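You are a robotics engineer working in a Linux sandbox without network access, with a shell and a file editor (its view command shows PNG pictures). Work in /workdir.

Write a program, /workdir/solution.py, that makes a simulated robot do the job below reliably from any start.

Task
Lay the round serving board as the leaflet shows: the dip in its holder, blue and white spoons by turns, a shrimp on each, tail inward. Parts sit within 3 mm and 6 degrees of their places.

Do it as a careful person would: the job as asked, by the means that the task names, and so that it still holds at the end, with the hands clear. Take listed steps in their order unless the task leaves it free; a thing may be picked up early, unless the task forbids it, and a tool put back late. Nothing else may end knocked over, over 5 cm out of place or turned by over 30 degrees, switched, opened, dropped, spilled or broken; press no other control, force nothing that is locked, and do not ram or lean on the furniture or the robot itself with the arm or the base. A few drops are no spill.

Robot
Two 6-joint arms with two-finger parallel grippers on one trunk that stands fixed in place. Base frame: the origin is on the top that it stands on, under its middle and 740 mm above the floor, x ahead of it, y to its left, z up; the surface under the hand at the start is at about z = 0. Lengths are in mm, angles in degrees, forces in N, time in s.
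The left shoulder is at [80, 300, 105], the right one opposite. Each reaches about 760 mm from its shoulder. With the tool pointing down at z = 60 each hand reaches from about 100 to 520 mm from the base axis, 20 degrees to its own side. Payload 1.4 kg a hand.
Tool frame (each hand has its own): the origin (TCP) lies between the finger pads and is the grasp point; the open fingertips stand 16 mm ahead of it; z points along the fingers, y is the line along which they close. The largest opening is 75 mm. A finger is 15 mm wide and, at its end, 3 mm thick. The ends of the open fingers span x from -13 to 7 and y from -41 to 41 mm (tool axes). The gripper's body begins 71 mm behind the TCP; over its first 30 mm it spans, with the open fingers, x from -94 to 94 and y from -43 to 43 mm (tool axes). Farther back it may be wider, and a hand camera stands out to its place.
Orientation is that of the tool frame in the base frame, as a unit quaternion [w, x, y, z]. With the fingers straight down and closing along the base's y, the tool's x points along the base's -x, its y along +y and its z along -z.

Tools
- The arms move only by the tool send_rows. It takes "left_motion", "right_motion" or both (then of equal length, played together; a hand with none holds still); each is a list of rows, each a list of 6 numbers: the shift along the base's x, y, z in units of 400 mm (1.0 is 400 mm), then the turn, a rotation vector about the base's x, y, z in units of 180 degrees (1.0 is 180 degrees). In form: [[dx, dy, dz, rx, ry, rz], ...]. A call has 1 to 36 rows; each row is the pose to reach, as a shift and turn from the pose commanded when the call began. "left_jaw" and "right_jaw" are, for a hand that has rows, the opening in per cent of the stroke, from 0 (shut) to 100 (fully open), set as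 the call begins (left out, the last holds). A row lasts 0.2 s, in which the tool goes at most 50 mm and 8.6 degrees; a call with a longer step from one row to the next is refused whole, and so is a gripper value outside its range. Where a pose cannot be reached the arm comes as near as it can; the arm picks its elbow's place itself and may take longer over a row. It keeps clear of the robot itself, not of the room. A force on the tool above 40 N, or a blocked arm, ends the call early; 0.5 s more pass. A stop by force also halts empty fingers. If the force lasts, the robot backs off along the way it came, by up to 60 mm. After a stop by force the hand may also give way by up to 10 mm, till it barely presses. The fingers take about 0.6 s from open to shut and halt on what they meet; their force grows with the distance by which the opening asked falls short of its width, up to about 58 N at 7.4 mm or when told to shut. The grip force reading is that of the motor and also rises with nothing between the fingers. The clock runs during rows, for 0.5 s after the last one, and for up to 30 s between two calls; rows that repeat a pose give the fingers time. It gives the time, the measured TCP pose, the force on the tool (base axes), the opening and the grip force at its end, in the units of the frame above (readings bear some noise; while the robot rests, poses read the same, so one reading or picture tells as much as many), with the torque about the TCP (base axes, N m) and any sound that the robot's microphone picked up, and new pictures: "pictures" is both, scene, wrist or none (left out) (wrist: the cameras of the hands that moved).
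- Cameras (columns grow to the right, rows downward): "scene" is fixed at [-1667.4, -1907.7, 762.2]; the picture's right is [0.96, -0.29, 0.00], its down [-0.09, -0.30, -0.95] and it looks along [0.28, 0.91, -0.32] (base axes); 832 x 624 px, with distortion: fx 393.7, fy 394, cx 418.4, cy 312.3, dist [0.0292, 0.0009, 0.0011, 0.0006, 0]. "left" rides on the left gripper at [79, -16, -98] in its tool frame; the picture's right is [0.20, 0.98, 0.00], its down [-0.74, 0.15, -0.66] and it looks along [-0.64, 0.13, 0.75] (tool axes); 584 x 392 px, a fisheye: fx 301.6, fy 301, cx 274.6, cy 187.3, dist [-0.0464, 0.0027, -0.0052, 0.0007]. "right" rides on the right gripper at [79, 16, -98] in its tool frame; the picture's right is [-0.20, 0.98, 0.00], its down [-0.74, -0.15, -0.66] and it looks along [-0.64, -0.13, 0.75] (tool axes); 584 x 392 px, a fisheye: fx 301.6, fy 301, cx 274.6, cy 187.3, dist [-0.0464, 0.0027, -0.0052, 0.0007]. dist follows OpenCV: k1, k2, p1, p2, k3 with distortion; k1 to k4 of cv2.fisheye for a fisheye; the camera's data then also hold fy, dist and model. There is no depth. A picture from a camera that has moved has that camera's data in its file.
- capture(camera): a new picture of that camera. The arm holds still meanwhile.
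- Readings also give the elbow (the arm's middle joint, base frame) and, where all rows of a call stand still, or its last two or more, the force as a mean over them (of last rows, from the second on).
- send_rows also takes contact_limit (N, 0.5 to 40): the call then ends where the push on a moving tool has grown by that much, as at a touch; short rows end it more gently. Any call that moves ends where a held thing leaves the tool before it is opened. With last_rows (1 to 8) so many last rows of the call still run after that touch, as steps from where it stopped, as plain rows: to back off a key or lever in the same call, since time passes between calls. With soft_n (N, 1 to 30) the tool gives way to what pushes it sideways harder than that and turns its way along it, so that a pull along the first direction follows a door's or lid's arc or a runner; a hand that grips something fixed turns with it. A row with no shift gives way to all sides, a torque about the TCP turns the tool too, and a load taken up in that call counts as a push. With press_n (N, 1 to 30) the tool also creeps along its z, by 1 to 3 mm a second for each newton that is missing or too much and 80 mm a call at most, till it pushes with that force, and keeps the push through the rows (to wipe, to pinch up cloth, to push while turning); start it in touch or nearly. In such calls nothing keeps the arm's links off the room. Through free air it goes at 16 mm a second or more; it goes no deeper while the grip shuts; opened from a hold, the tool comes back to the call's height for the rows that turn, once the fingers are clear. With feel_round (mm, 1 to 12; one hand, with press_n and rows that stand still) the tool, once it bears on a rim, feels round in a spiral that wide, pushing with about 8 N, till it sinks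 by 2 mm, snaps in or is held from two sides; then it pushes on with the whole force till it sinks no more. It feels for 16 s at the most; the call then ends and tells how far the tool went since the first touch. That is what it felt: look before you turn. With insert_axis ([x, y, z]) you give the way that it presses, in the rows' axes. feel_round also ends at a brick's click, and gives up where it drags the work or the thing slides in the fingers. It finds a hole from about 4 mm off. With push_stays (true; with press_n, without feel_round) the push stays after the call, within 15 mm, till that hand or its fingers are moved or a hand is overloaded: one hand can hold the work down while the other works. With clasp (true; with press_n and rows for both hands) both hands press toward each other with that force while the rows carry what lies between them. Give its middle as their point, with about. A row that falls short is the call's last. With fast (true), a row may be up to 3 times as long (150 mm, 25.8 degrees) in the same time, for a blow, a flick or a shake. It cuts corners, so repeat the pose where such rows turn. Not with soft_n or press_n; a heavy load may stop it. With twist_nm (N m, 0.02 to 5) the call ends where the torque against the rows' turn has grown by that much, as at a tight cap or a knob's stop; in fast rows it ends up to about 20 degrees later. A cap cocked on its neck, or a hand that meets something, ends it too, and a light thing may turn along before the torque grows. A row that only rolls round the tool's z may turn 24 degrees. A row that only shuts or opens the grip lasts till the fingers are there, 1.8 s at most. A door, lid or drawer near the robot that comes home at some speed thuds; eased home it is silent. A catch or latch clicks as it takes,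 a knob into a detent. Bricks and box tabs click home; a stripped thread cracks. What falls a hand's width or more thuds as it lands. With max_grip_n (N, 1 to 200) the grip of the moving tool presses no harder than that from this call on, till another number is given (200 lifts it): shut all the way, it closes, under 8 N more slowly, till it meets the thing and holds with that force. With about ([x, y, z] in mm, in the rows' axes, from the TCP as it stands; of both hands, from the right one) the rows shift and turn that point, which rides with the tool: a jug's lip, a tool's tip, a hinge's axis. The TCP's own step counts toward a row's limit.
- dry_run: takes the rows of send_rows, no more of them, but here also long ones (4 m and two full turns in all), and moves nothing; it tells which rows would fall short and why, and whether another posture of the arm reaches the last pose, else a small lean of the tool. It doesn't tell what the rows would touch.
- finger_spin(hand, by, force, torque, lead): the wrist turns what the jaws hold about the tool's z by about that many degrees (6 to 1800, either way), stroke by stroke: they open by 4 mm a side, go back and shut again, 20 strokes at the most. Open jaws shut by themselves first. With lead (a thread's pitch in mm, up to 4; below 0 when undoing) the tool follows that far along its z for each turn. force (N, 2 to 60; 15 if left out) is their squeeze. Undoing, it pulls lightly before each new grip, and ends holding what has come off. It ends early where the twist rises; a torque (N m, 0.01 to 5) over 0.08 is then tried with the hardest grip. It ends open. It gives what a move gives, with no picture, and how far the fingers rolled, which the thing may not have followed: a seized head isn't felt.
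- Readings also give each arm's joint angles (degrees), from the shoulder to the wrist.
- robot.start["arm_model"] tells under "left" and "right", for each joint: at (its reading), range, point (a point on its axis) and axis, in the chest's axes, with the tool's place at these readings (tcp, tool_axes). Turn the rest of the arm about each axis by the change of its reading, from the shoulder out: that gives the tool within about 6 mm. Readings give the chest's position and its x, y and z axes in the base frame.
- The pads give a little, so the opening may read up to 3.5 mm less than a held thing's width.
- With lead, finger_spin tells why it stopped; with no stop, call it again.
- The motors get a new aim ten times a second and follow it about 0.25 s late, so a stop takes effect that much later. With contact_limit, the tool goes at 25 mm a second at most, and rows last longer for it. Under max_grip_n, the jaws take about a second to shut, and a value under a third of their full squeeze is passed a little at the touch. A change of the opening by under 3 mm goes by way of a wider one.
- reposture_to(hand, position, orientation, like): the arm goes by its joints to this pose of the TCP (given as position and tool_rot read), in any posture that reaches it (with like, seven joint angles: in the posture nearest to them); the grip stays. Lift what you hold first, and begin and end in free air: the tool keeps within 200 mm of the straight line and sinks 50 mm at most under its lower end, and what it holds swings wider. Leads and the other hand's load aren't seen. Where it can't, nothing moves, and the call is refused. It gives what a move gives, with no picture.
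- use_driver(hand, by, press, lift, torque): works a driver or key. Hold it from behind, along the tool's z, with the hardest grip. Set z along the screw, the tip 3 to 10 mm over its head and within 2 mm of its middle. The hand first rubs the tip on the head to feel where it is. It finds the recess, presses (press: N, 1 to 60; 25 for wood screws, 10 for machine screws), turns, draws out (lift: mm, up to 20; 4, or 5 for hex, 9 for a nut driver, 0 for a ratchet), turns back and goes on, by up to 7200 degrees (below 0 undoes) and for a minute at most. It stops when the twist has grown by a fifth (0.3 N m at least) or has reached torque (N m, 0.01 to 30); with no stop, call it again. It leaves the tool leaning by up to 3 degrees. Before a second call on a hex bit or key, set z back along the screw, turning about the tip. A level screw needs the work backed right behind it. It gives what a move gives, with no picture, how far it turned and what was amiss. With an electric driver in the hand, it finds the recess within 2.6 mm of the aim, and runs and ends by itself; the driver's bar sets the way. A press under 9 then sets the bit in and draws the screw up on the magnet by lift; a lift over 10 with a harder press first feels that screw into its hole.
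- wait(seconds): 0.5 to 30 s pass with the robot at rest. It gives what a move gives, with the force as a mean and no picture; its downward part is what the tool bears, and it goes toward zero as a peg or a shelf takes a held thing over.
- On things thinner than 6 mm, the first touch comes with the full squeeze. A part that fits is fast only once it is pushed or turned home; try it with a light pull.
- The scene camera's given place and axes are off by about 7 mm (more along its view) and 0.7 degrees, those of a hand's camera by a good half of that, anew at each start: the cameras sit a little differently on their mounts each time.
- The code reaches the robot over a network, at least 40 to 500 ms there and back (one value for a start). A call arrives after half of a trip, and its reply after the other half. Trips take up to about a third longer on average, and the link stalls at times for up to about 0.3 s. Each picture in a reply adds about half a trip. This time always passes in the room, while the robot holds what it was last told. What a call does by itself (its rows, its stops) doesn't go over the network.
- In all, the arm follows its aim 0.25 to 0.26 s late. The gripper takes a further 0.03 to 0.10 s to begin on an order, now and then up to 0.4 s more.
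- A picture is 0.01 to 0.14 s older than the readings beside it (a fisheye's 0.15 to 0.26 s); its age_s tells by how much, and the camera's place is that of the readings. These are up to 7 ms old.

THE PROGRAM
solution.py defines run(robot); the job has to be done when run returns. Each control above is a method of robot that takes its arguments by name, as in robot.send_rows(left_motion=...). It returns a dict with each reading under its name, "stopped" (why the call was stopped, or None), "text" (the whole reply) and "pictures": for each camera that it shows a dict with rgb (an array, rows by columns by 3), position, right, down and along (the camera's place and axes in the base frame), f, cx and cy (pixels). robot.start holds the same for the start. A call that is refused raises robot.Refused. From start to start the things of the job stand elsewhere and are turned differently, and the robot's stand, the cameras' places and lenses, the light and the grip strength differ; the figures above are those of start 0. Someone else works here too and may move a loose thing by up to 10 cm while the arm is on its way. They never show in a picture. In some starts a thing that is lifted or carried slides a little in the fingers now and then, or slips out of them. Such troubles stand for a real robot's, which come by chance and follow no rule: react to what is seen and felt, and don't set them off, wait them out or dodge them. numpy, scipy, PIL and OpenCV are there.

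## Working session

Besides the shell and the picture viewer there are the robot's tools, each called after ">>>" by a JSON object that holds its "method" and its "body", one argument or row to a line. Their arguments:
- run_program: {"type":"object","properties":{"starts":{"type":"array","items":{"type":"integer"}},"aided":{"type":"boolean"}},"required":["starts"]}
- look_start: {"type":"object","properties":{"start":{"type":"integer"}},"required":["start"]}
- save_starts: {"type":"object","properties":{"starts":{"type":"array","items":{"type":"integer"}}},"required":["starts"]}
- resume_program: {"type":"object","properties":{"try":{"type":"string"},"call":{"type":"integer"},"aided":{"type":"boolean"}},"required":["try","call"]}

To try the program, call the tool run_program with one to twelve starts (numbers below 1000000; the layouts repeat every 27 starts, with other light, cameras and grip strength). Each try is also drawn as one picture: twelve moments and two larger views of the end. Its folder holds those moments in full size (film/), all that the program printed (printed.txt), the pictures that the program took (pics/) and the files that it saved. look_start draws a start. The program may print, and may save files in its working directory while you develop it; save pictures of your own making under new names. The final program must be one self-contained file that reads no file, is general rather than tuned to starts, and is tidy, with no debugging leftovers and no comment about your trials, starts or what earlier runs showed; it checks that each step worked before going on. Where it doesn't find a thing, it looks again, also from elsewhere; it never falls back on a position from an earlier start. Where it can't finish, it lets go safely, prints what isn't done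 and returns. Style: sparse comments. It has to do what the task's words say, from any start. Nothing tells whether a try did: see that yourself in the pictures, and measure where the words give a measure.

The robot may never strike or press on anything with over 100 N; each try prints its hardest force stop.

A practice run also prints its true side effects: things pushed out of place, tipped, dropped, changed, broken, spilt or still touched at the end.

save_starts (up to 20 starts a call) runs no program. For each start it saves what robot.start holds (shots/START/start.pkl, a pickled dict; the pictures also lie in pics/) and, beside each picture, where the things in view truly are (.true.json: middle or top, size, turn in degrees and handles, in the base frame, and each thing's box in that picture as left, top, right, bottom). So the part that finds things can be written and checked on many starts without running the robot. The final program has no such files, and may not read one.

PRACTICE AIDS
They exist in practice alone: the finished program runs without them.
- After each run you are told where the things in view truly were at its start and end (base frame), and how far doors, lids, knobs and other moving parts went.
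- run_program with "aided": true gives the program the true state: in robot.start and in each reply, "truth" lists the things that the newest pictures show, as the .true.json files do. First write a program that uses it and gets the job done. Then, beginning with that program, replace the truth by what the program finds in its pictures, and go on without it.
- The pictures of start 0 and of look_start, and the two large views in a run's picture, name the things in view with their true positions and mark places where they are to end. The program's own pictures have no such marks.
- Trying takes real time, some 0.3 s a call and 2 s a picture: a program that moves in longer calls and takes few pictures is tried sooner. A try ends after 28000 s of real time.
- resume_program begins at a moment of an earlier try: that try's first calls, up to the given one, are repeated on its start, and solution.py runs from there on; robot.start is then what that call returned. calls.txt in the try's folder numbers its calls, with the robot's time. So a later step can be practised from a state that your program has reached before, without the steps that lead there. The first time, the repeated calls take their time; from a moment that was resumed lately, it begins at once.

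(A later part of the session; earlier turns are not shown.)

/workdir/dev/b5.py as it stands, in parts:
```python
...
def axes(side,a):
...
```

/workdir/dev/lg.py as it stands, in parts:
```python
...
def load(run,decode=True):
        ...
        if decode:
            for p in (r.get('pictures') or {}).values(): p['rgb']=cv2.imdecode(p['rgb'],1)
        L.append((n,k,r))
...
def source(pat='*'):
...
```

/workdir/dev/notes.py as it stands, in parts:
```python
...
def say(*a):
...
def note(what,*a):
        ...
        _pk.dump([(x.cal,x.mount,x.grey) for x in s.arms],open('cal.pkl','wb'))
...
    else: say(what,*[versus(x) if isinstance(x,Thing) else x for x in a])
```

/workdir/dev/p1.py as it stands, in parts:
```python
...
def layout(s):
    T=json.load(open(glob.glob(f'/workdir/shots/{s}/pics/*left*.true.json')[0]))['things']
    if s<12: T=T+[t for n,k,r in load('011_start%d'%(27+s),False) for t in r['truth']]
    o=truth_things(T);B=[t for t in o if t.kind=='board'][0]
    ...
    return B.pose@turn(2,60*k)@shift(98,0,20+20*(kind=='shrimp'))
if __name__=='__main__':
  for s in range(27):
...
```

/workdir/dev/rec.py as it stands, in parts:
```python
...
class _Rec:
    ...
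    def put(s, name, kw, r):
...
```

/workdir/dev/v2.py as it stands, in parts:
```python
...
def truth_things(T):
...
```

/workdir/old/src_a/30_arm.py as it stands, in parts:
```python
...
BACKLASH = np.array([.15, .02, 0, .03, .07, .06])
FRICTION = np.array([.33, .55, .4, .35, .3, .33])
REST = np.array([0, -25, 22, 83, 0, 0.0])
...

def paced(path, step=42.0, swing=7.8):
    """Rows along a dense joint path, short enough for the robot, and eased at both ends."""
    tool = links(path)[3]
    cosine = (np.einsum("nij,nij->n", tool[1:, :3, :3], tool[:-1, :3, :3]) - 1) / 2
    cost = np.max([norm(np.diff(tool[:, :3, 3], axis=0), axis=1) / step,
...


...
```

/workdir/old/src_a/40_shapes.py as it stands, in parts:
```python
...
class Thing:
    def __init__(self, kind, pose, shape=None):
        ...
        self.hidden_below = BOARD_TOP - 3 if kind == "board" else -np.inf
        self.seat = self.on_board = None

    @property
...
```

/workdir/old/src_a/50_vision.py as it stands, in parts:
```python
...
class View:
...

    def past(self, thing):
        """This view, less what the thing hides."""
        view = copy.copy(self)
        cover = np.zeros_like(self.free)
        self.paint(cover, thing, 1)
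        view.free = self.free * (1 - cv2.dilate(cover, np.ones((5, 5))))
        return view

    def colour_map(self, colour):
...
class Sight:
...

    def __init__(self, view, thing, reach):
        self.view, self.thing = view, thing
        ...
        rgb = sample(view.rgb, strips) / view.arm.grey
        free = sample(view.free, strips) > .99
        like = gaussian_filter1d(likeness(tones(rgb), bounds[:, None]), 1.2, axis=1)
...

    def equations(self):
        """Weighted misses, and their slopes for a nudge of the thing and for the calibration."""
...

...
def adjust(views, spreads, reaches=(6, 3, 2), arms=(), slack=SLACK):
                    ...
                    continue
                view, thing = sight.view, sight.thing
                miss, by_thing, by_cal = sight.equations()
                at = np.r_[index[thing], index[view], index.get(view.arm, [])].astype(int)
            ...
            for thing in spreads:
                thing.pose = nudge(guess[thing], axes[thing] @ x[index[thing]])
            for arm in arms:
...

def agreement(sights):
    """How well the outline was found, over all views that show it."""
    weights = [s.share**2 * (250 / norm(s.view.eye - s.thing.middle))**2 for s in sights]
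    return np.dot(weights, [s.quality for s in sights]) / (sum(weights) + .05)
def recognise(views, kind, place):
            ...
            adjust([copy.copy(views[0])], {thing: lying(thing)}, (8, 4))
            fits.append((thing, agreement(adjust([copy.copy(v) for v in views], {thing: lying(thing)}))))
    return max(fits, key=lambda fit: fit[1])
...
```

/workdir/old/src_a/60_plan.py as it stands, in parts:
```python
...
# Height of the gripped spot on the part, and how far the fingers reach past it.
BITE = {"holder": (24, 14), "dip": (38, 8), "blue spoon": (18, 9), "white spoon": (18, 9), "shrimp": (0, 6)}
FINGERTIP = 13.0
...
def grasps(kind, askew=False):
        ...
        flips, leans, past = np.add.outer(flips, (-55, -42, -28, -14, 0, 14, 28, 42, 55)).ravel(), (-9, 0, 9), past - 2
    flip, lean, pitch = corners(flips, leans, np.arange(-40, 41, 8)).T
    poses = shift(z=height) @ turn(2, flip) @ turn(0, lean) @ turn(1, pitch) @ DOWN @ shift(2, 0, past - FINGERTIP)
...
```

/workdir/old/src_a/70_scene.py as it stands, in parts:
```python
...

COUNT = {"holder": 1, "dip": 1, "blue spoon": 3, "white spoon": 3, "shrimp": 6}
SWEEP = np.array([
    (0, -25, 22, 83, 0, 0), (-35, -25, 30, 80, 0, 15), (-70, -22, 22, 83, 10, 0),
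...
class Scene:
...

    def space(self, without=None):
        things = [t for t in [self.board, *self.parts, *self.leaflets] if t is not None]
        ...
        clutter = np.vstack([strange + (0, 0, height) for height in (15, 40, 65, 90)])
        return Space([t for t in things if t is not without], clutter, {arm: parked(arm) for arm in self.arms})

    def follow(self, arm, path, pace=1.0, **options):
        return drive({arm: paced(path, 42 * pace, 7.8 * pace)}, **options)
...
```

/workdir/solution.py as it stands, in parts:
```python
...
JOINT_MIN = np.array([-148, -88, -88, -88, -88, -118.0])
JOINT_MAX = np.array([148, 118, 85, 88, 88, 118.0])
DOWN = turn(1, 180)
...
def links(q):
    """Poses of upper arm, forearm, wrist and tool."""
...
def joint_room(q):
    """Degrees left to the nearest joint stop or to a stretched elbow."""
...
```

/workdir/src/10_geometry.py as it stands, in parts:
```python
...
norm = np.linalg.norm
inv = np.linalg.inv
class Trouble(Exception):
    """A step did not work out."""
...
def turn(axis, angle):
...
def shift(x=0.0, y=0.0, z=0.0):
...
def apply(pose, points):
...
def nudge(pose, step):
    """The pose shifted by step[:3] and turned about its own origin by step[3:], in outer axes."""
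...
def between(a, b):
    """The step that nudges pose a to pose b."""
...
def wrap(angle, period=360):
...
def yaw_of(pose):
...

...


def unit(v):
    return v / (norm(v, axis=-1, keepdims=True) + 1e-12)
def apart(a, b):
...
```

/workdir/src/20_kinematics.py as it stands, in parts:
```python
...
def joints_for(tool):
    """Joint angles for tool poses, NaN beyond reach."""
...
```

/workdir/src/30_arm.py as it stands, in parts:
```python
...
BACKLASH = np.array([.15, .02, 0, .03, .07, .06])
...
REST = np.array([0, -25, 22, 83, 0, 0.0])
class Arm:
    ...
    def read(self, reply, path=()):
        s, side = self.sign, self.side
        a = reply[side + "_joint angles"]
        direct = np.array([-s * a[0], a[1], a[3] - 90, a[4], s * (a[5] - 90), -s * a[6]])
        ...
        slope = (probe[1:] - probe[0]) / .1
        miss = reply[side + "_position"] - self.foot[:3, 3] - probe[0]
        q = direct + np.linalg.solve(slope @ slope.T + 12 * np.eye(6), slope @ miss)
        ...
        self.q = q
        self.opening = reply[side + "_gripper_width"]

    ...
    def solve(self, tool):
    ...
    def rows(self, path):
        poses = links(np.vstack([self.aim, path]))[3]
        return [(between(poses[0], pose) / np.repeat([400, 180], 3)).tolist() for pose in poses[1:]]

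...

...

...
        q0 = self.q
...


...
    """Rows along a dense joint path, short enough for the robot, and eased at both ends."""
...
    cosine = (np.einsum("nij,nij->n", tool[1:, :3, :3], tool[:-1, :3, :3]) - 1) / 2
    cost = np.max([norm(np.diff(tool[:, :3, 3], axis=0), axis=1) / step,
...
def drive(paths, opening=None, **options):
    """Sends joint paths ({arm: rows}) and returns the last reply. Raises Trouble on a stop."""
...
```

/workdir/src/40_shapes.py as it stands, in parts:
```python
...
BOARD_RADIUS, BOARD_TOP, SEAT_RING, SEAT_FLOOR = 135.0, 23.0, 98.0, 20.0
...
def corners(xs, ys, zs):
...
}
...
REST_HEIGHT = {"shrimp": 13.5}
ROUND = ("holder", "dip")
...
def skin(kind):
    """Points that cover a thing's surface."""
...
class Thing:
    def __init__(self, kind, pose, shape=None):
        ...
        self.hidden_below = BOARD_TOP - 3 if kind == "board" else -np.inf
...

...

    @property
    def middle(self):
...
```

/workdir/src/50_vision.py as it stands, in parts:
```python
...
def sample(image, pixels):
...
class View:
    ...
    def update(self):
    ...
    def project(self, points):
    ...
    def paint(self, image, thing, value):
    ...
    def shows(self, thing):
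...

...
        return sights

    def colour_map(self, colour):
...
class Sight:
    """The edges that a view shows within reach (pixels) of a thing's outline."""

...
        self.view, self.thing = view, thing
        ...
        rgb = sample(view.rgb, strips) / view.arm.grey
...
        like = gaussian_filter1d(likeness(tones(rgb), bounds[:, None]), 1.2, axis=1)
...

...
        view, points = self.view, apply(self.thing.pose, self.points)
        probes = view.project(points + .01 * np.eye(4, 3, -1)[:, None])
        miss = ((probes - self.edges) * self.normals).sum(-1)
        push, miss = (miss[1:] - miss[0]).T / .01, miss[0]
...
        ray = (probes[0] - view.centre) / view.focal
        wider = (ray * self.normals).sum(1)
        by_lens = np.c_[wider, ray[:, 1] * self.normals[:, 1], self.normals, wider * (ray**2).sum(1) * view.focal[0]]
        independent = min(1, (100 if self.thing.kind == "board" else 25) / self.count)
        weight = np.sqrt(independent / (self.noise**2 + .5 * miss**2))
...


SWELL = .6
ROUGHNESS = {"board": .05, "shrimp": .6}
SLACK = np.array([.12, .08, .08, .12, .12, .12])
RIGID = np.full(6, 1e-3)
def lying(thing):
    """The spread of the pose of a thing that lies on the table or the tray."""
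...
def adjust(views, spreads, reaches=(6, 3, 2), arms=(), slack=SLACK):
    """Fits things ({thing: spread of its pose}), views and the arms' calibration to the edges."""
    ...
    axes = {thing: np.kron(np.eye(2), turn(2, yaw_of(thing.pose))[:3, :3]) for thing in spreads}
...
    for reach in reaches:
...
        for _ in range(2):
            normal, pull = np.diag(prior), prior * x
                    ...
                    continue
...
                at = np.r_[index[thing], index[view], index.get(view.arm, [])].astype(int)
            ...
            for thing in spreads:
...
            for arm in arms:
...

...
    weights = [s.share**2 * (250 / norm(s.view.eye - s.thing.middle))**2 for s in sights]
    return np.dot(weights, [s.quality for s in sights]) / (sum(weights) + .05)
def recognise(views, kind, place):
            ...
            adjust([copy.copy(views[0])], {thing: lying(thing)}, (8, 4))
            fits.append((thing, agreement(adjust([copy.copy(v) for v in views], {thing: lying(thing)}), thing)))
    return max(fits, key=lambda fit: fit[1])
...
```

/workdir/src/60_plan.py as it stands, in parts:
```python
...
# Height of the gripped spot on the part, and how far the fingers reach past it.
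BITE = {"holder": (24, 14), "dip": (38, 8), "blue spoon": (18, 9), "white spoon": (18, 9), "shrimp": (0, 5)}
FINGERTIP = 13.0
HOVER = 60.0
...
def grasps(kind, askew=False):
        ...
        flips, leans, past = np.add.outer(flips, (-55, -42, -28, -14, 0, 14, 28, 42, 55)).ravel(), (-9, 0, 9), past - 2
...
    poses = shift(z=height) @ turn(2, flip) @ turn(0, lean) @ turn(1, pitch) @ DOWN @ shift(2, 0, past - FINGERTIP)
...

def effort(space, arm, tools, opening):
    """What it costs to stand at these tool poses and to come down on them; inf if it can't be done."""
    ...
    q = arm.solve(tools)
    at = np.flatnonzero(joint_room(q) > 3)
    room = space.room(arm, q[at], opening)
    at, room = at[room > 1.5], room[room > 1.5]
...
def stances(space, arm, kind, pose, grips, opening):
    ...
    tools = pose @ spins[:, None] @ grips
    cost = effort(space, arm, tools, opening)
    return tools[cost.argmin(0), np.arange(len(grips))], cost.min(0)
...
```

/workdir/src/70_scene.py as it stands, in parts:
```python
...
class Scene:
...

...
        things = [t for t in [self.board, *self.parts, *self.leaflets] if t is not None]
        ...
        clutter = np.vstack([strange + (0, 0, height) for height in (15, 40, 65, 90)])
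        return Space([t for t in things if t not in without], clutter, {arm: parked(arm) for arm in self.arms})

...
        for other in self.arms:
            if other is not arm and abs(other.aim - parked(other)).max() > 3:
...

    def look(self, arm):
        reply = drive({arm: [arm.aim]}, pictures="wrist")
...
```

```bash
cd /workdir && mkdir -p old && cp -r src old/src_a && python - <<'EOF'
def sub(p,a,b):
    s=open(p).read();assert s.count(a)==1,(p,a,s.count(a));open(p,'w').write(s.replace(a,b))
p='src/40_shapes.py'
sub(p,'''        self.seat = self.on_board = None
''','''        self.seat, self.riders = None, []

    def move(self, pose):
        for rider in self.riders:
            rider.pose = pose @ inv(self.pose) @ rider.pose
        self.pose = pose
''')
p='src/50_vision.py'
sub(p,'''    def past(self, thing):
        """This view, less what the thing hides."""
        view = copy.copy(self)
        cover = np.zeros_like(self.free)
        self.paint(cover, thing, 1)
        view.free = self.free * (1 - cv2.dilate(cover, np.ones((5, 5))))
        return view
''','''    def sights(self, things, reach):
        """Sights of the things in view, of which the higher hide the lower."""
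        sights, open_to = [], np.ones_like(self.free)
        for thing in sorted(filter(self.shows, things), key=lambda thing: -thing.middle[2]):
            sights.append(Sight(self, thing, reach, self.free * cv2.erode(open_to, np.ones((3, 3)))))
            self.paint(open_to, thing, 0)
        return sights
''')
sub(p,'def __init__(self, view, thing, reach):','def __init__(self, view, thing, reach, free):')
sub(p,'free = sample(view.free, strips) > .99','free = sample(free, strips) > .99')
a=open(p).read();i=a.index('    def equations(self):');j=a.index('ROUGHNESS = ')
a=a[:i]+'''    def equations(self, origin):
        """Weighted misses, and their slopes for a nudge about the origin and for the calibration."""
        view, points = self.view, apply(self.thing.pose, self.points)
        probes = view.project(points + .01 * np.eye(4, 3, -1)[:, None])
        miss = ((probes - self.edges) * self.normals).sum(-1)
        push, miss = (miss[1:] - miss[0]).T / .01, miss[0]
        by_thing, by_eye = (np.c_[push, np.radians(np.cross(points - o, push))] for o in (origin, view.eye))
        ray = (probes[0] - view.centre) / view.focal
        wider = (ray * self.normals).sum(1)
        by_lens = np.c_[wider, ray[:, 1] * self.normals[:, 1], self.normals, wider * (ray**2).sum(1) * view.focal[0]]
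        independent = min(1, (100 if self.thing.kind == "board" else 25) / self.count)
        weight = np.sqrt(independent / (self.noise**2 + .5 * miss**2))
        rows = weight[:, None] * np.c_[miss, by_thing, -by_eye @ view.slope, by_lens]
        if self.thing.kind in PARTS:
            # Light and blur swell or shrink an outline as a whole; that says little of distance.
            swell = SWELL * weight
            rows -= np.outer(unit(swell), unit(swell) @ rows) * (1 - 1 / np.hypot(1, norm(swell)))
        return rows[:, 0], rows[:, 1:7], rows[:, 7:]


SWELL = .6
'''+a[j:]
open(p,'w').write(a)
sub(p,'''    for reach in reaches:
        sights = [Sight(view, thing, reach) for view in views for thing in spreads if view.shows(thing)]
''','''    carrier = {rider: thing for thing in spreads for rider in thing.riders} | {thing: thing for thing in spreads}
    for reach in reaches:
        sights = [sight for view in views for sight in view.sights(carrier, reach)]
''')
sub(p,'''                view, thing = sight.view, sight.thing
                miss, by_thing, by_cal = sight.equations()''','''                view, thing = sight.view, carrier[sight.thing]
                miss, by_thing, by_cal = sight.equations(thing.pose[:3, 3])''')
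sub(p,'''                thing.pose = nudge(guess[thing], axes[thing] @ x[index[thing]])''','''                thing.move(nudge(guess[thing], axes[thing] @ x[index[thing]]))''')
sub(p,'''def agreement(sights):
    """How well the outline was found, over all views that show it."""
''','''def agreement(sights, thing):
    """How well the thing's outline was found, over all views that show it."""
    sights = [sight for sight in sights if sight.thing is thing]
''')
sub(p,'{thing: lying(thing)}))))','{thing: lying(thing)}), thing)))')
p='src/40_shapes.py'
sub(p,'REST_HEIGHT =','PARTS = {"holder": 1, "dip": 1, "blue spoon": 3, "white spoon": 3, "shrimp": 6}\nREST_HEIGHT =')
p='src/70_scene.py'
s=open(p).read().replace('COUNT = {"holder": 1, "dip": 1, "blue spoon": 3, "white spoon": 3, "shrimp": 6}\n','').replace('COUNT','PARTS');open(p,'w').write(s)
sub(p,'def space(self, without=None):','def space(self, *without):')
sub(p,'if t is not without]','if t not in without]')
a=open(p).read();i=a.index('    def follow(');j=a.index('    def look(self')
a=a[:i]+'''    def travel(self, arm, goal, without=(), load=None, opening=None):
        space = self.space(*without)
        for other in self.arms:
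            if other is not arm and abs(other.aim - parked(other)).max() > 3:
                drive({other: paced(space.route(other, parked(other)))})
        drive({arm: paced(space.route(arm, goal, load), 1 if load is None else .8)}, opening)

'''+a[j:]
open(p,'w').write(a)
p='src/30_arm.py'
sub(p,'FRICTION = np.array([.33, .55, .4, .35, .3, .33])','FRICTION = np.array([.28, .55, .52, .42, .45, .37])')
sub(p,'''def paced(path, step=42.0, swing=7.8):
    """Rows along a dense joint path, short enough for the robot, and eased at both ends."""
    tool = links(path)[3]
''','''def paced(path, pace=1.0):
    """Rows along a dense joint path, short enough for the robot, and eased at both ends."""
    tool, step, swing = links(path)[3], 42 * pace, 7.8 * pace
''')
sub(p,'''        return [(between(poses[0], pose) / np.repeat([400, 180], 3)).tolist() for pose in poses[1:]]
''','''        return [(between(poses[0], pose) / np.repeat([400, 180], 3)).tolist() for pose in poses[1:]]

    def friction(self):
        return FRICTION + np.eye(6)[1] * .6 * np.sin(np.radians(max(self.q[1], -20)))

    def glide(self, tool, **options):
        """Goes straight to the pose, each joint's aim ahead of it by its friction."""
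        start = self.tool(self.q)
        path = self.solve(np.array([nudge(start, part * between(start, tool)) for part in np.linspace(0, 1, 12)]))
        if joint_room(path[1:]).min() < -1.5:
            raise Trouble(f"the {self.side} arm is too short")
        rows = paced(np.vstack([self.q, path[1:]]), .35)
        ahead = rows + self.friction() * np.clip((rows - np.vstack([self.q, rows[:-1]])) / .1, -1, 1)
        return drive({self: np.clip([*ahead, ahead[-1], rows[-1]], JOINT_MIN, JOINT_MAX)}, **options)

    def correct(self, held, miss):
        """Nudges the frame held, chiefly by the wrist. Short pulses make steps below the friction."""
        poses = self.tool(self.q + .1 * np.eye(7, 6, -1)) @ held
        slope = np.stack([between(poses[0], pose) for pose in poses[1:]], 1) / .1
        scale, ease = np.array([.3, .3, .5, 1.2, 1.2, .5]), np.array([.15, .5, .12, .7, .7, 1.5])
        gain = slope * ease / scale[:, None]
        step = ease * np.linalg.solve(gain.T @ gain + np.eye(6), gain.T @ (miss / scale))
        pulse = self.q + np.outer([1, 0, 0], 4.6 * step)
        shove = self.q + step + np.outer([1, 1, 0], .9 * self.friction() * np.sign(step))
        q0 = self.q
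        drive({self: np.clip(np.where(abs(step) < .35, pulse, shove), JOINT_MIN, JOINT_MAX)})
        note('step', self.side, q0, step, self.q - q0)
''')
p='src/60_plan.py'
sub(p,'"shrimp": (0, 6)}','"shrimp": (0, 5)}')
sub(p,'''    flip, lean, pitch = corners(flips, leans, np.arange(-40, 41, 8)).T''','''    flip, lean, pitch = corners(flips, leans, np.arange(-40, 25 if kind == "shrimp" else 41, 8)).T''')
p='src/10_geometry.py'
sub(p,'''def unit(v):''','''def level(pose, height):
    return shift(*pose[:2, 3], height) @ turn(2, yaw_of(pose))


def unit(v):''')
EOF
cat > src/80_job.py <<'EOF'
# The job

def seat_pose(kind, seat):
    """A part's place, in the frame of the board."""
    if kind in ROUND:
        return shift(z=SEAT_FLOOR + 4 * (kind == "dip"))
    return turn(2, 60 * seat) @ shift(SEAT_RING, 0, SEAT_FLOOR + 20 * (kind == "shrimp"))


def spread(part, across, height, tilt, yaw):
    return np.array([across, across, height, tilt, tilt, .01 if part.kind in ROUND else yaw])


def miss_of(kind, pose, target):
    if kind in ROUND:
        target = target @ turn(2, yaw_of(pose) - yaw_of(target))
    return between(pose, target)


class Job(Scene):
    def __init__(self, robot):
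        super().__init__(robot)
        self.robot = robot
        self.first_blue = 0
        self.arm, self.load, self.held, self.source = self.arms[0], None, None, None
        self.last_seen = {}

    # Planning

    def goal(self, kind, seat):
        return self.board.pose @ seat_pose(kind, seat)

    def vacant(self, kind):
        seats = range(1 if kind in ROUND else 6)
        if "spoon" in kind:
            seats = seats[(self.first_blue + (kind == "white spoon")) % 2::2]
        return [seat for seat in seats if all(part.seat != seat for part in self.of(kind))]

    def beneath(self, pose):
        return [part for part in self.parts if apart(part.pose, pose) < 15]

    def efforts(self, kind, pose, opening, askew=False):
        """The cost of holding a part at this pose, for each arm and grip."""
        space = self.space(*self.beneath(pose))
        grips, awkward = grasps(kind, askew)
        return np.array([stances(space, arm, kind, pose, grips, opening)[1] for arm in self.arms]) + awkward / 2

    def transfers(self, kind, parts, seats):
        """The cost of a transfer in one go, for each part, seat, arm and grip."""
        take = np.array([self.efforts(kind, part.pose, gape(kind)) for part in parts])
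        return take[:, None] + [self.efforts(kind, self.goal(kind, seat), WIDTH[kind] + 8) for seat in seats]

    def choose_colours(self):
        blue, white = (np.minimum(self.transfers(kind, self.of(kind), range(6)).min((2, 3)), 30)
                       for kind in ("blue spoon", "white spoon"))
        self.first_blue = min((0, 1), key=lambda first: sum(
            cost[linear_sum_assignment(cost)].sum() for cost in (blue[:, first::2], white[:, 1 - first::2])))

    def plan(self, kind):
        """The next part to move, its seat, and the arm, grip and opening to take it with."""
        parts, seats = [part for part in self.of(kind) if part.seat is None], self.vacant(kind)
        costs = self.transfers(kind, parts, seats)
        ways = np.array([[apart(part.pose, self.goal(kind, seat)) for seat in seats] for part in parts])
        best = np.minimum(costs.min((2, 3)), 30) + np.sqrt(ways) / 5
        i, j = min(zip(*linear_sum_assignment(best)), key=lambda pair: (
            apart(parts[pair[0]].pose, self.board.pose) > BOARD_RADIUS, best[pair]))
        note('plan', kind, parts[i].pose[:3, 3], 'seat', seats[j], costs[i, j].min(1))
        if costs[i, j].min() < np.inf:
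            a, g = np.unravel_index(costs[i, j].argmin(), costs.shape[2:])
            return parts[i], seats[j], self.arms[a], grasps(kind)[0][g], gape(kind)
        for askew in (False, True):
            options = []
            for arm, cost in zip(self.arms, self.efforts(kind, parts[i].pose, gape(kind, askew), askew)):
                at = np.argsort(cost)[:min(8, np.isfinite(cost).sum())]
                if len(at):
                    options += [(*relay, arm) for relay in self.relays(parts[i], seats[j], arm, grasps(kind, askew)[0][at], cost[at])]
            if options:
                _, _, grip, arm = min(options, key=lambda option: option[0])
                return parts[i], seats[j], arm, grip, gape(kind, askew)
        raise Trouble(f"no hand can take the {kind}")

    def relays(self, part, seat, arm, grips, costs):
        """Free spots where the arm can put the part down, to be taken anew: cost, pose, grip."""
        kind, space = part.kind, self.space(part)
        x, y, heading = np.random.default_rng(0).uniform((30, -480, 0), (540, 480, 360), (6000, 3)).T
        poses = shift(x, y + arm.foot[1, 3], REST_HEIGHT.get(kind, 0)) @ turn(2, heading)
        points = apply(poses, skin(kind)[::12])
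        i, j = np.moveaxis(np.round((points - TABLE[0, 0]) / CELL).astype(int), -1, 0)[:2]
        free = cv2.erode(self.bare, np.ones((7, 7)))[i, j].min(1) > .5
        free[free] = space.tree.query(points[free], distance_upper_bound=20)[0].min(1) > 18
        onward = self.efforts(kind, self.goal(kind, seat), WIDTH[kind] + 8) + grasps(kind)[1] / 2
        options = []
        for pose in poses[free][:1200]:
            first = stances(space, arm, kind, pose, grips, gape(kind))[1] + costs
            if first.min() < np.inf:
                cost = min((stances(space, taker, kind, pose, grasps(kind)[0][put < np.inf], gape(kind))[1]
                            + put[put < np.inf]).min(initial=np.inf) for taker, put in zip(self.arms, onward))
                if cost < np.inf:
                    options.append((first.min() + cost + apart(pose, part.pose) / 300, pose, grips[first.argmin()]))
            if len(options) == 20:
                break
        return options

    # Taking

    def forget(self, part):
        self.parts.remove(part)
        self.last_seen[part.kind] = part.middle * (1, 1, 0) + (0, 0, 15)
        self.unseat(part)

    def unseat(self, part):
        part.seat = None
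        if part in self.board.riders:
            self.board.riders.remove(part)

    def locate(self, part, reaches):
        """Corrects the pose of a lying part by a new picture."""
        view = self.look(self.arm)
        height = 2 if part.kind == "shrimp" and reaches[0] > 8 else .3
        before = part.pose
        sights = adjust([view], {part: spread(part, 5, height, .2, 4)}, reaches, slack=RIGID)
        note(' locate', agreement(sights, part), between(before, part.pose), part)
        if agreement(sights, part) < .5:
            part.pose = before
            self.forget(part)
            raise Trouble(f"the {part.kind} is not where it was")
        return view

    def fetch(self, part, arm, grip, opening):
        kind, self.arm = part.kind, arm
        tool = stances(self.space(*self.beneath(part.pose)), arm, kind, part.pose, grip[None], opening)[0][0]
        grip = inv(part.pose) @ tool
        note(' fetch', arm.side, Rotation.from_matrix((grip @ DOWN)[:3, :3]).as_euler('ZXY', degrees=True), arm.solve(tool))
        self.travel(arm, arm.solve(raised(arm, tool)), opening=opening)
        self.locate(part, (10, 5, 3, 2))
        arm.glide(raised(arm, part.pose @ grip, 25))
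        for rise, tolerance in ((25, (3.5, 8, 4)), (0, (2, 1.5, 2.5))):
            for _ in range(6):
                view = self.locate(part, (8, 4, 2))
                miss = between(view.tool @ inv(grip), raised(arm, part.pose @ grip, rise) @ inv(grip))
                note('  miss', rise, miss)
                if (np.array([norm(miss[:2]), abs(miss[2]), norm(miss[3:])]) < tolerance).all():
                    break
                arm.correct(inv(grip), miss)
            if rise:
                arm.glide(part.pose @ grip)
        drive({arm: [arm.aim] * 2}, 0, max_grip_n=4.5 if kind == "shrimp" else 15)
        view = self.look(arm)
        self.unseat(part)
        self.load, self.source = part, part.pose
        sights = adjust([view], {part: spread(part, 3, .3, .5, 4)}, (10, 5, 3, 2), slack=RIGID)
        self.held = inv(view.tool) @ part.pose
        note(' closed', arm.opening, agreement(sights, part), between(np.eye(4), grip @ self.held), part)
        self.check_grip()
        arm.glide(raised(arm, view.tool))
        part.hidden_below = -np.inf
        self.gauge()

    def check_grip(self):
        if self.arm.opening < WIDTH[self.load.kind] / 2:
            part, self.load = self.load, None
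            self.forget(part)
            raise Trouble(f"the {part.kind} is not in the fingers")

    def gauge(self, with_board=False):
        """Measures the part in the fingers and, if asked, the board below it."""
        part, view = self.load, self.look(self.arm)
        part.pose = view.tool @ self.held
        self.check_grip()
        spreads = {part: spread(part, .5, .7, 3, 2)}
        if with_board:
            self.board.move(level(self.board.pose, 0))
            spreads = {self.board: np.array([4, 4, 1, .3, .3, 2])} | spreads
        before = self.board.pose
        sights = adjust([view], spreads, (8, 4, 2, 2), slack=RIGID)
        slip = between(view.tool @ self.held, part.pose)
        note(' gauge', self.arm.opening, agreement(sights, part), slip, part, *([agreement(sights, self.board), between(before, self.board.pose)] if with_board else []))
        if norm(slip[:3]) > 1.5 or norm(slip[3:]) > 3:
            self.held = inv(view.tool) @ part.pose
        return view

    # Setting down

    def deliver(self, seat):
        arm, part = self.arm, self.load
        kind, grip = part.kind, inv(self.held)[None]
        target = self.goal(kind, seat)
        tool, cost = stances(self.space(part, *self.beneath(target)), arm, kind, target, grip, arm.opening + 4)
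        if cost[0] == np.inf or arm.opening > WIDTH[kind] + 2:
            seat = None
            target = min(self.relays(part, self.seat, arm, grip, 0), key=lambda relay: relay[0], default=(0, self.source))[1]
            tool, _ = stances(self.space(part), arm, kind, target, grip, arm.opening + 4)
        note(' deliver', seat, target[:3, 3], arm.solve(tool[0]))
        support = [thing for thing in self.beneath(target) if thing is not part]
        self.travel(arm, arm.solve(raised(arm, tool[0])), [part], apply(self.held, skin(kind)[::10]))
        self.gauge(seat is not None)
        depth = 0 if seat is None else {"dip": 24, "shrimp": 8}.get(kind, 3)

        def miss():
            aim = target if seat is None else self.goal(kind, seat)
            if support:
                aim = shift(*(support[0].pose - aim)[:2, 3]) @ aim
            return miss_of(kind, part.pose, aim)

        arm.glide(nudge(part.pose, miss() + np.eye(6)[2] * (depth + 6)) @ inv(part.pose) @ arm.tool())
        if kind == "dip":
            part.hidden_below = target[2, 3] + depth
        for attempt in range(24):
            view = self.gauge(seat is not None)
            step = miss()
            aside, height = norm(step[:2]), -step[2]
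            note('  miss', step)
            ease = 6 if seat is None else 1 + attempt / 24
            if aside < .7 * ease and abs(step[5]) < 1.5 * ease and height < 1.5 + attempt / 6:
                break
            if aside > 1.5 * ease and height > depth - 1:
                step[2] = min(step[2] + depth + 2, 1)
            step[2] = max(step[2], -7)
            arm.correct(inv(view.tool) @ part.pose, step)
        self.release()
        part.pose = level(part.pose, target[2, 3])
        view = self.look(arm)
        if seat is not None:
            adjust([view], {self.board: np.array([4, 4, 1, .3, .3, 2]), part: spread(part, 3, .3, .3, 4)}, (8, 4, 2), slack=RIGID)
            note(' set', miss_of(kind, self.goal(kind, seat), part.pose), part)
            part.seat = seat
            self.board.riders.append(part)

    def release(self):
        arm, kind, self.load = self.arm, self.load.kind, None
        drive({arm: [arm.aim] * 2}, arm.opening + 5)
        if kind == "shrimp":
            arm.glide(raised(arm, arm.tool(), 9))
        drive({arm: [arm.aim]}, arm.opening + 15)
        arm.glide(raised(arm, arm.tool()))

    # Checking

    def inspect(self):
        """Looks at the board from several sides. Parts that sit badly count as loose again."""
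        board = self.board
        arm = min(self.arms, key=lambda arm: apart(arm.foot, board.pose) - 120 * (arm is self.arm))
        views = self.look_at(arm, board.middle, 230, 4)
        board.move(level(board.pose, 0))
        adjust(views, {board: lying(board)}, (8, 4, 2))
        sights = adjust(views, {board: RIGID} | {part: spread(part, 3, 2, 4, 5) for part in board.riders}, (5, 3, 2))
        for part in list(board.riders):
            miss = miss_of(part.kind, inv(self.goal(part.kind, part.seat)) @ part.pose, np.eye(4))
            note('inspect', part.kind, part.seat, agreement(sights, part), -miss, part)
            if agreement(sights, part) < .45:
                self.forget(part)
            elif norm(miss[:3]) > 2.5 or norm(miss[3:]) > 4.5:
                self.unseat(part)

    def back_off(self):
        for arm in self.arms:
            if arm.tool()[2, 3] < 100:
                if self.load is None and arm.opening < 15:
                    drive({arm: [arm.aim]}, 30)
                arm.glide(raised(arm, arm.tool(), min(HOVER, 110 - arm.tool()[2, 3])))

    def work(self):
        self.survey()
        self.choose_colours()
        stage, troubles = "holder", 0
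        for _ in range(50):
            try:
                kind = next((kind for kind in PARTS if self.vacant(kind)), None)
                if self.load is not None:
                    self.deliver(self.seat)
                elif kind != stage and kind != "white spoon":
                    self.inspect()
                    stage = next((kind for kind in PARTS if self.vacant(kind)), None)
                elif kind is None:
                    return
                else:
                    stage = kind
                    for lost in PARTS:
                        if len(self.of(lost)) < PARTS[lost]:
                            self.search(lost, self.last_seen.get(lost, self.board.middle), [])
                    part, self.seat, arm, grip, opening = self.plan(kind)
                    self.fetch(part, arm, grip, opening)
            except (Trouble, self.robot.Refused) as trouble:
                note('TROUBLE', str(trouble))
                troubles += 1
                if troubles > 6:
                    raise
                self.back_off()


def run(robot):
    job = Job(robot)
    job.work()
    job.travel(job.arm, parked(job.arm))


EOF
python - <<'EOF'
p='/workdir/dev/notes.py';s=open(p).read()
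s=s.replace("    else: say(what,","    elif what=='step':\n        with open('steps.pkl','ab') as f: _pk.dump((_R.n,)+a,f)\n    else: say(what,")
open(p,'w').write(s)
EOF
cat > dev/build.sh <<'EOF'
cd /workdir && cat src/[1-8]0*.py dev/notes.py dev/rec.py > solution.py && python -m py_compile solution.py && rm -rf __pycache__
EOF
sh dev/build.sh; python -m pyflakes solution.py 2>&1 | head
```

```text
python3.13: No module named pyflakes
```

```bash
cd /workdir/dev && cat > fake.py <<'EOF'
from lg import *
G=source('[1-8]0*');globals().update(G)
import json,v2,traceback
v2.Thing=Thing
class Fake:
    class Refused(Exception): pass
    def __init__(s,start):
        s.start=start;s.q={};s.w={'left':75,'right':75};s.t=0;s.n=0
    def send_rows(s,pictures='none',**k):
        r={'stopped':None,'pictures':s.start['pictures']};s.n+=1
        for side,sg in(('left',1),('right',-1)):
            if side+'_motion' not in k: continue
            P=last=links(s.q[side])[3]
            for x in k[side+'_motion']:
                T=nudge(P,np.array(x)*np.repeat([400,180],3));d=between(last,T);last=T
                assert norm(d[:3])<50 and norm(d[3:])<8.6,d
            s.t+=.5+.2*len(k[side+'_motion'])
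            q=s.q[side]=joints_for(T);assert joint_room(q)>-3,q
            if side+'_jaw' in k: s.w[side]=k[side+'_jaw']*.75 or WIDTH[s.job.kind]+8*s.job.askew
            r[side+'_joint angles']=[-sg*q[0],q[1],0,q[2]+90,q[3],sg*q[4]+90,-sg*q[5]];r[side+'_position']=T[:3,3]+[60,300*sg,105];r[side+'_gripper_width']=s.w[side]
        return r
def layout(s):
    T=json.load(open(glob.glob(f'/workdir/shots/{s}/pics/*left*.true.json')[0]))['things']
    if s<12: T=T+[t for n,k,r in load('011_start%d'%(27+s),False) for t in r['truth']]
    o=v2.truth_things(T);B=[t for t in o if t.kind=='board'][0];o.remove(B)
    lf=[t for t in T if 'leaf' in t['name'] and abs(t['centre'][1]-B.pose[1,3])<150]
    L=Thing('leaflet',shift(*lf[0]['centre'][:2])@turn(2,lf[0]['yaw']+90)@shift(-90) if lf else shift(510,B.pose[1,3]-30*(s==26)))
    bare=np.ones(TABLE.shape[:2]);bare[TABLE[...,0]<40]=0
    d=cKDTree(np.vstack([apply(t.pose,skin(t.kind)) for t in o+[B,L]])[:,:2]).query(TABLE[...,:2],distance_upper_bound=10)[0];bare[d<8]=0
    for t in T:
        if 'tray' in t['name']:
            p=apply(inv(shift(*t['centre'])@turn(2,t['yaw'])),TABLE.reshape(-1,3)).reshape(TABLE.shape);bare[(abs(p[...,:2])<np.array(t['size'][:2])/2).all(-1)]=0
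    return o,B,L,bare
class V:
    def __init__(s,arm): s.tool=arm.tool()
G['adjust']=lambda *a,**k:[];G['agreement']=lambda *a:1
class J(Job):
    def survey(s): s.parts,s.board,L,s.bare=layout(s.no);s.leaflets=[L]
    def look(s,arm): drive({arm:[arm.aim]});return V(arm)
    def fetch(s,part,arm,grip,opening):
        s.kind=part.kind;s.askew=part.kind not in ROUND and abs(wrap(yaw_of(grip),180))>10;Job.fetch(s,part,arm,grip,opening)
if __name__=='__main__':
  for no in [int(x) for x in sys.argv[1:]]:
    r=Fake(pickle.load(open(f'/workdir/shots/{no}/start.pkl','rb')));j=r.job=J(r);j.no=no;out=[]
    for a in j.arms: a.q=a.aim=r.q[a.side]=parked(a)
    def note(w,*a):
        if w=='TROUBLE': out.append('!!'+a[0])
        if w==' deliver': out.append(j.load.kind[0]+j.arm.side[0].upper()+(str(a[0]) if a[0] is not None else str(a[1][:2].round())))
    G['note']=note;t=time.time()
    try: j.work()
    except Exception: traceback.print_exc(limit=-3)
    print(no,*out,'robot %.0f s, cpu %.0f'%(r.t,time.time()-t),flush=True)
EOF
export OMP_NUM_THREADS=1 OPENBLAS_NUM_THREADS=1; (python fake.py $(seq 0 13) > /tmp/a.txt 2>&1 &  python fake.py $(seq 14 26) > /tmp/b.txt 2>&1; wait); cat /tmp/a.txt /tmp/b.txt | cut -c1-330 | head -80
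```

```text
0 hL0 dR0 bL3 bR1 bL5 wL4 wL2 wL0 sR5 sR0 sR1 sR3 sR4 sR2 robot 717 s, cpu 10
1 hL0 dR0 bL2 bR4 bR0 wL1 wL3 wL5 sR4 sR5 sR0 sR2 sR3 sR1 robot 660 s, cpu 10
2 hR0 dR0 bR2 bR4 bR0 wR5 wR3 wR1 sR1 sR2 sR4 sR3 sR5 sR[ 326. -597.] sR0 robot 507 s, cpu 10
3 hL0 dL0 bL2 bL0 bL4 wL3 wL5 wL1 sL0 sL5 sL1 sL3 sL4 sL2 robot 503 s, cpu 11
4 hR0 dR0 bR3 bR1 bR5 wR2 wR0 wL[391.  18.] wR4 sR0 sR1 sR2 sR4 sR5 sR3 robot 581 s, cpu 19
Traceback (most recent call last):
  File "/workdir/src/80_job.py", line 270, in work
    self.deliver(self.seat)
    ~~~~~~~~~~~~^^^^^^^^^^^
  File "/workdir/src/80_job.py", line 205, in deliver
    arm.glide(nudge(part.pose, miss() + np.eye(6)[2] * (depth + 6)) @ inv(part.pose) @ arm.tool())
    ~~~~~~~~~^^^^^^^^^^^^^^^^^^^^^^^^^^^^^^^^^^^^^^^^^^^^^^^^^^^^^^^^^^^^^^^^^^^^^^^^^^^^^^^^^^^^^
  File "/workdir/src/30_arm.py", line 87, in glide
    raise Trouble(f"the {self.side} arm is too short")
Trouble: the right arm is too short
5 hL0 dR0 !!the right arm is too short dR0 !!the right arm is too short dR0 !!the right arm is too short dR0 !!the right arm is too short dR0 !!the right arm is too short dR0 !!the right arm is too short dR0 !!the right arm is too short robot 76 s, cpu 2
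6 hR0 dR0 bR5 bR1 bR3 wR4 wR2 wR0 sR0 sR5 sR1 sR3 sR2 sR4 robot 489 s, cpu 10
7 hR0 dR0 bR2 bR0 bR4 wR3 wR1 wR5 sR0 sR5 sR1 sR2 sR3 sR4 robot 500 s, cpu 10
8 hR0 dR0 bR5 bR1 bR3 wR0 wR4 wR2 sR2 sR3 sR1 sR4 sR5 sR0 robot 519 s, cpu 8
9 hL0 dR0 bL4 bL2 bL[ 95. 517.] bL0 wL3 wL5 wL1 sR0 sR5 sR1 sR4 sR2 sR3 robot 809 s, cpu 11
10 hL0 dR0 bL1 bL5 bL3 wL0 wL2 wL4 sR3 sR4 sR2 sR1 sR5 sR0 robot 748 s, cpu 10
11 hR0 dR0 bR3 bR1 bR5 wR2 wR0 wR4 sR0 sR1 sR2 sR4 sR5 sR3 robot 563 s, cpu 9
Traceback (most recent call last):
  File "/workdir/src/70_scene.py", line 114, in find
    for place in patches(views, TABLE, kind)[:25]:
                 ~~~~~~~^^^^^^^^^^^^^^^^^^^^
  File "/workdir/src/50_vision.py", line 310, in patches
    mean, _ = top_view(views, area, colour, height)
              ~~~~~~~~^^^^^^^^^^^^^^^^^^^^^^^^^^^^^
  File "/workdir/src/50_vision.py", line 287, in top_view
    way = area + (0, 0, height) - view.eye
                                  ^^^^^^^^
AttributeError: 'V' object has no attribute 'eye'
12 robot 10 s, cpu 2
Traceback (most recent call last):
  File "/workdir/src/70_scene.py", line 114, in find
    for place in patches(views, TABLE, kind)[:25]:
                 ~~~~~~~^^^^^^^^^^^^^^^^^^^^
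  File "/workdir/src/50_vision.py", line 310, in patches
    mean, _ = top_view(views, area, colour, height)
              ~~~~~~~~^^^^^^^^^^^^^^^^^^^^^^^^^^^^^
  File "/workdir/src/50_vision.py", line 287, in top_view
    way = area + (0, 0, height) - view.eye
                                  ^^^^^^^^
AttributeError: 'V' object has no attribute 'eye'
13 robot 9 s, cpu 2
14 hR0 dR0 bR2 bR4 bR0 wR5 wR1 wL3 sR0 sR5 sR1 sR2 sR4 sR3 robot 574 s, cpu 9
15 hR0 dR0 bR3 bR1 bR5 wR2 wR0 wR4 sR5 sR4 sR1 sR0 sR3 sR2 robot 524 s, cpu 7
16 hL0 dL0 bL3 bL5 bL1 wL4 wL0 wL[333. 634.] wL2 sL1 sL3 sL2 sR0 sR5 sL4 robot 622 s, cpu 10
17 hL0 dR0 bL4 bL0 bR2 wL5 wL3 wL1 sR1 sR2 sR0 sR3 sR5 sR4 robot 801 s, cpu 10
18 hL0 dL0 bL4 bL2 bL[441. 404.] bL0 wL3 wL5 wL1 sL2 sR1 sL5 sL4 sL3 sL0 robot 628 s, cpu 13
Traceback (most recent call last):
  File "/workdir/src/70_scene.py", line 114, in find
    for place in patches(views, TABLE, kind)[:25]:
                 ~~~~~~~^^^^^^^^^^^^^^^^^^^^
  File "/workdir/src/50_vision.py", line 310, in patches
    mean, _ = top_view(views, area, colour, height)
              ~~~~~~~~^^^^^^^^^^^^^^^^^^^^^^^^^^^^^
  File "/workdir/src/50_vision.py", line 287, in top_view
    way = area + (0, 0, height) - view.eye
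                                  ^^^^^^^^
AttributeError: 'V' object has no attribute 'eye'
19 robot 8 s, cpu 1
20 hL0 dR0 bL3 bL1 bL5 wL2 wL0 wL4 sL1 sL3 sR0 sL4 sL2 sR5 robot 629 s, cpu 9
Traceback (most recent call last):
  File "/workdir/src/70_scene.py", line 114, in find
    for place in patches(views, TABLE, kind)[:25]:
                 ~~~~~~~^^^^^^^^^^^^^^^^^^^^
  File "/workdir/src/50_vision.py", line 310, in patches
    mean, _ = top_view(views, area, colour, height)
              ~~~~~~~~^^^^^^^^^^^^^^^^^^^^^^^^^^^^^
  File "/workdir/src/50_vision.py", line 287, in top_view
    way = area + (0, 0, height) - view.eye
                                  ^^^^^^^^
AttributeError: 'V' object has no attribute 'eye'
21 robot 9 s, cpu 1
Traceback (most recent call last):
  File "/workdir/src/70_scene.py", line 114, in find
    for place in patches(views, TABLE, kind)[:25]:
                 ~~~~~~~^^^^^^^^^^^^^^^^^^^^
```

```bash
cd /workdir && cat > dev/ed.py <<'EOF'
import glob
def path(p): return glob.glob(f'/workdir/src/{p}*.py')[0] if isinstance(p,int) else p
def sub(p,a,b):
    p=path(p);s=open(p).read();assert s.count(a)==1,(p,a,s.count(a));open(p,'w').write(s.replace(a,b))
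def span(p,a,b,new):
    p=path(p);s=open(p).read();assert s.count(a)==1,(p,a,s.count(a));i=s.index(a);j=s.index(b,i) if b else len(s);open(p,'w').write(s[:i]+new+s[j:])
EOF
cd dev && python - <<'EOF'
from ed import *
sub(60,'def effort(space, arm, tools, opening):','def effort(space, arm, tools, opening, depth):')
sub(60,'''    at = np.flatnonzero(joint_room(q) > 3)
''','''    plumb = arm.solve(shift(z=depth + 8) @ tools)
    at = np.flatnonzero((joint_room(q) > 3) & (joint_room(plumb) > 1.5))
''')
sub(60,'cost = effort(space, arm, tools, opening)','cost = effort(space, arm, tools, opening, DEPTH[kind])')
sub(60,'FINGERTIP = 13.0','''# How deep a part sinks into what bears it.
DEPTH = {"holder": 3, "dip": 24, "blue spoon": 3, "white spoon": 3, "shrimp": 6}
FINGERTIP = 13.0''')
sub(80,'{"dip": 24, "shrimp": 8}.get(kind, 3)','DEPTH[kind]')
sub('fake.py',"s.leaflets=[L]\n","s.leaflets=[L]\n    def search(s,*a): pass\n    def vacant(s,k): return Job.vacant(s,k) if any(p.seat is None for p in s.of(k)) else []\n")
EOF
export OMP_NUM_THREADS=1 OPENBLAS_NUM_THREADS=1; (python fake.py 5 12 13 19 21 > /tmp/a.txt 2>&1 &  python fake.py 22 23 24 25 26 > /tmp/b.txt 2>&1; wait); cat /tmp/a.txt /tmp/b.txt | cut -c1-250 | head -50; sh build.sh
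```

```text
Traceback (most recent call last):
  File "/workdir/src/80_job.py", line 134, in fetch
    self.travel(arm, arm.solve(raised(arm, tool)), opening=opening)
    ~~~~~~~~~~~^^^^^^^^^^^^^^^^^^^^^^^^^^^^^^^^^^^^^^^^^^^^^^^^^^^^
  File "/workdir/src/70_scene.py", line 36, in travel
    drive({arm: paced(space.route(arm, goal, load), 1 if load is None else .8)}, opening)
                      ~~~~~~~~~~~^^^^^^^^^^^^^^^^^
  File "/workdir/src/60_plan.py", line 73, in route
    raise Trouble(f"the {arm.side} arm has no clear way")
Trouble: the left arm has no clear way
5 hL0 dR0 bL3 bL1 bL5 wL2 wL0 wL[475. 608.] wL4 sL1 sL5 sL4 sR0 sL3 !!the left arm has no clear way !!the left arm has no clear way !!the left arm has no clear way !!the left arm has no clear way !!the left arm has no clear way !!the left arm has no 
12 hL0 dR0 bL1 bL3 bL5 wL2 wL0 wL4 sR4 sR5 sR2 sR3 sR0 robot 639 s, cpu 12
13 hL0 dR0 bL4 bL0 bL2 wL5 wL3 wL1 sR1 sL4 sR2 sR3 sR0 robot 635 s, cpu 11
19 hR0 dR0 bR1 bR5 wR0 wR4 wL2 sR5 sR4 sR2 sR3 sR0 sR1 robot 563 s, cpu 10
21 hL0 dL0 bL2 bL0 bL4 wL3 wL5 wL1 sL5 sL2 sL1 sR4 sL0 robot 556 s, cpu 8
22 hR0 dR0 bR2 bR4 wR3 wR1 wR5 sR0 sR5 sR2 sR3 sR1 sR[ 126. -693.] sR4 robot 527 s, cpu 9
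23 hL0 dL0 bL2 bL4 bL0 wL3 wL1 wL5 sL1 sL4 sL3 sL2 sR5 sR0 robot 614 s, cpu 9
24 hL0 dL0 bL2 bL4 bL0 wL3 wL5 wL1 sL0 sL5 sL2 sL3 sL1 sR[  78. -123.] sL4 robot 581 s, cpu 16
25 hL0 dL0 bL5 bL3 bL1 wL4 wL2 wL[422. 670.] wL0 sL3 sL1 sL2 sL5 sL4 sR[268.  17.] sL0 robot 588 s, cpu 15
Traceback (most recent call last):
  File "/workdir/src/80_job.py", line 195, in deliver
    self.travel(arm, arm.solve(raised(arm, tool[0])), [part], apply(self.held, skin(kind)[::10]))
    ~~~~~~~~~~~^^^^^^^^^^^^^^^^^^^^^^^^^^^^^^^^^^^^^^^^^^^^^^^^^^^^^^^^^^^^^^^^^^^^^^^^^^^^^^^^^^
  File "/workdir/src/70_scene.py", line 36, in travel
    drive({arm: paced(space.route(arm, goal, load), 1 if load is None else .8)}, opening)
                      ~~~~~~~~~~~^^^^^^^^^^^^^^^^^
  File "/workdir/src/60_plan.py", line 73, in route
    raise Trouble(f"the {arm.side} arm has no clear way")
Trouble: the left arm has no clear way
26 hL0 dL0 bL3 bL1 bL5 wL4 wL0 wL[343. 609.] !!the left arm has no clear way wL[343. 609.] !!the left arm has no clear way wL[343. 609.] !!the left arm has no clear way wL[343. 609.] !!the left arm has no clear way wL[343. 609.] !!the left arm has no
```

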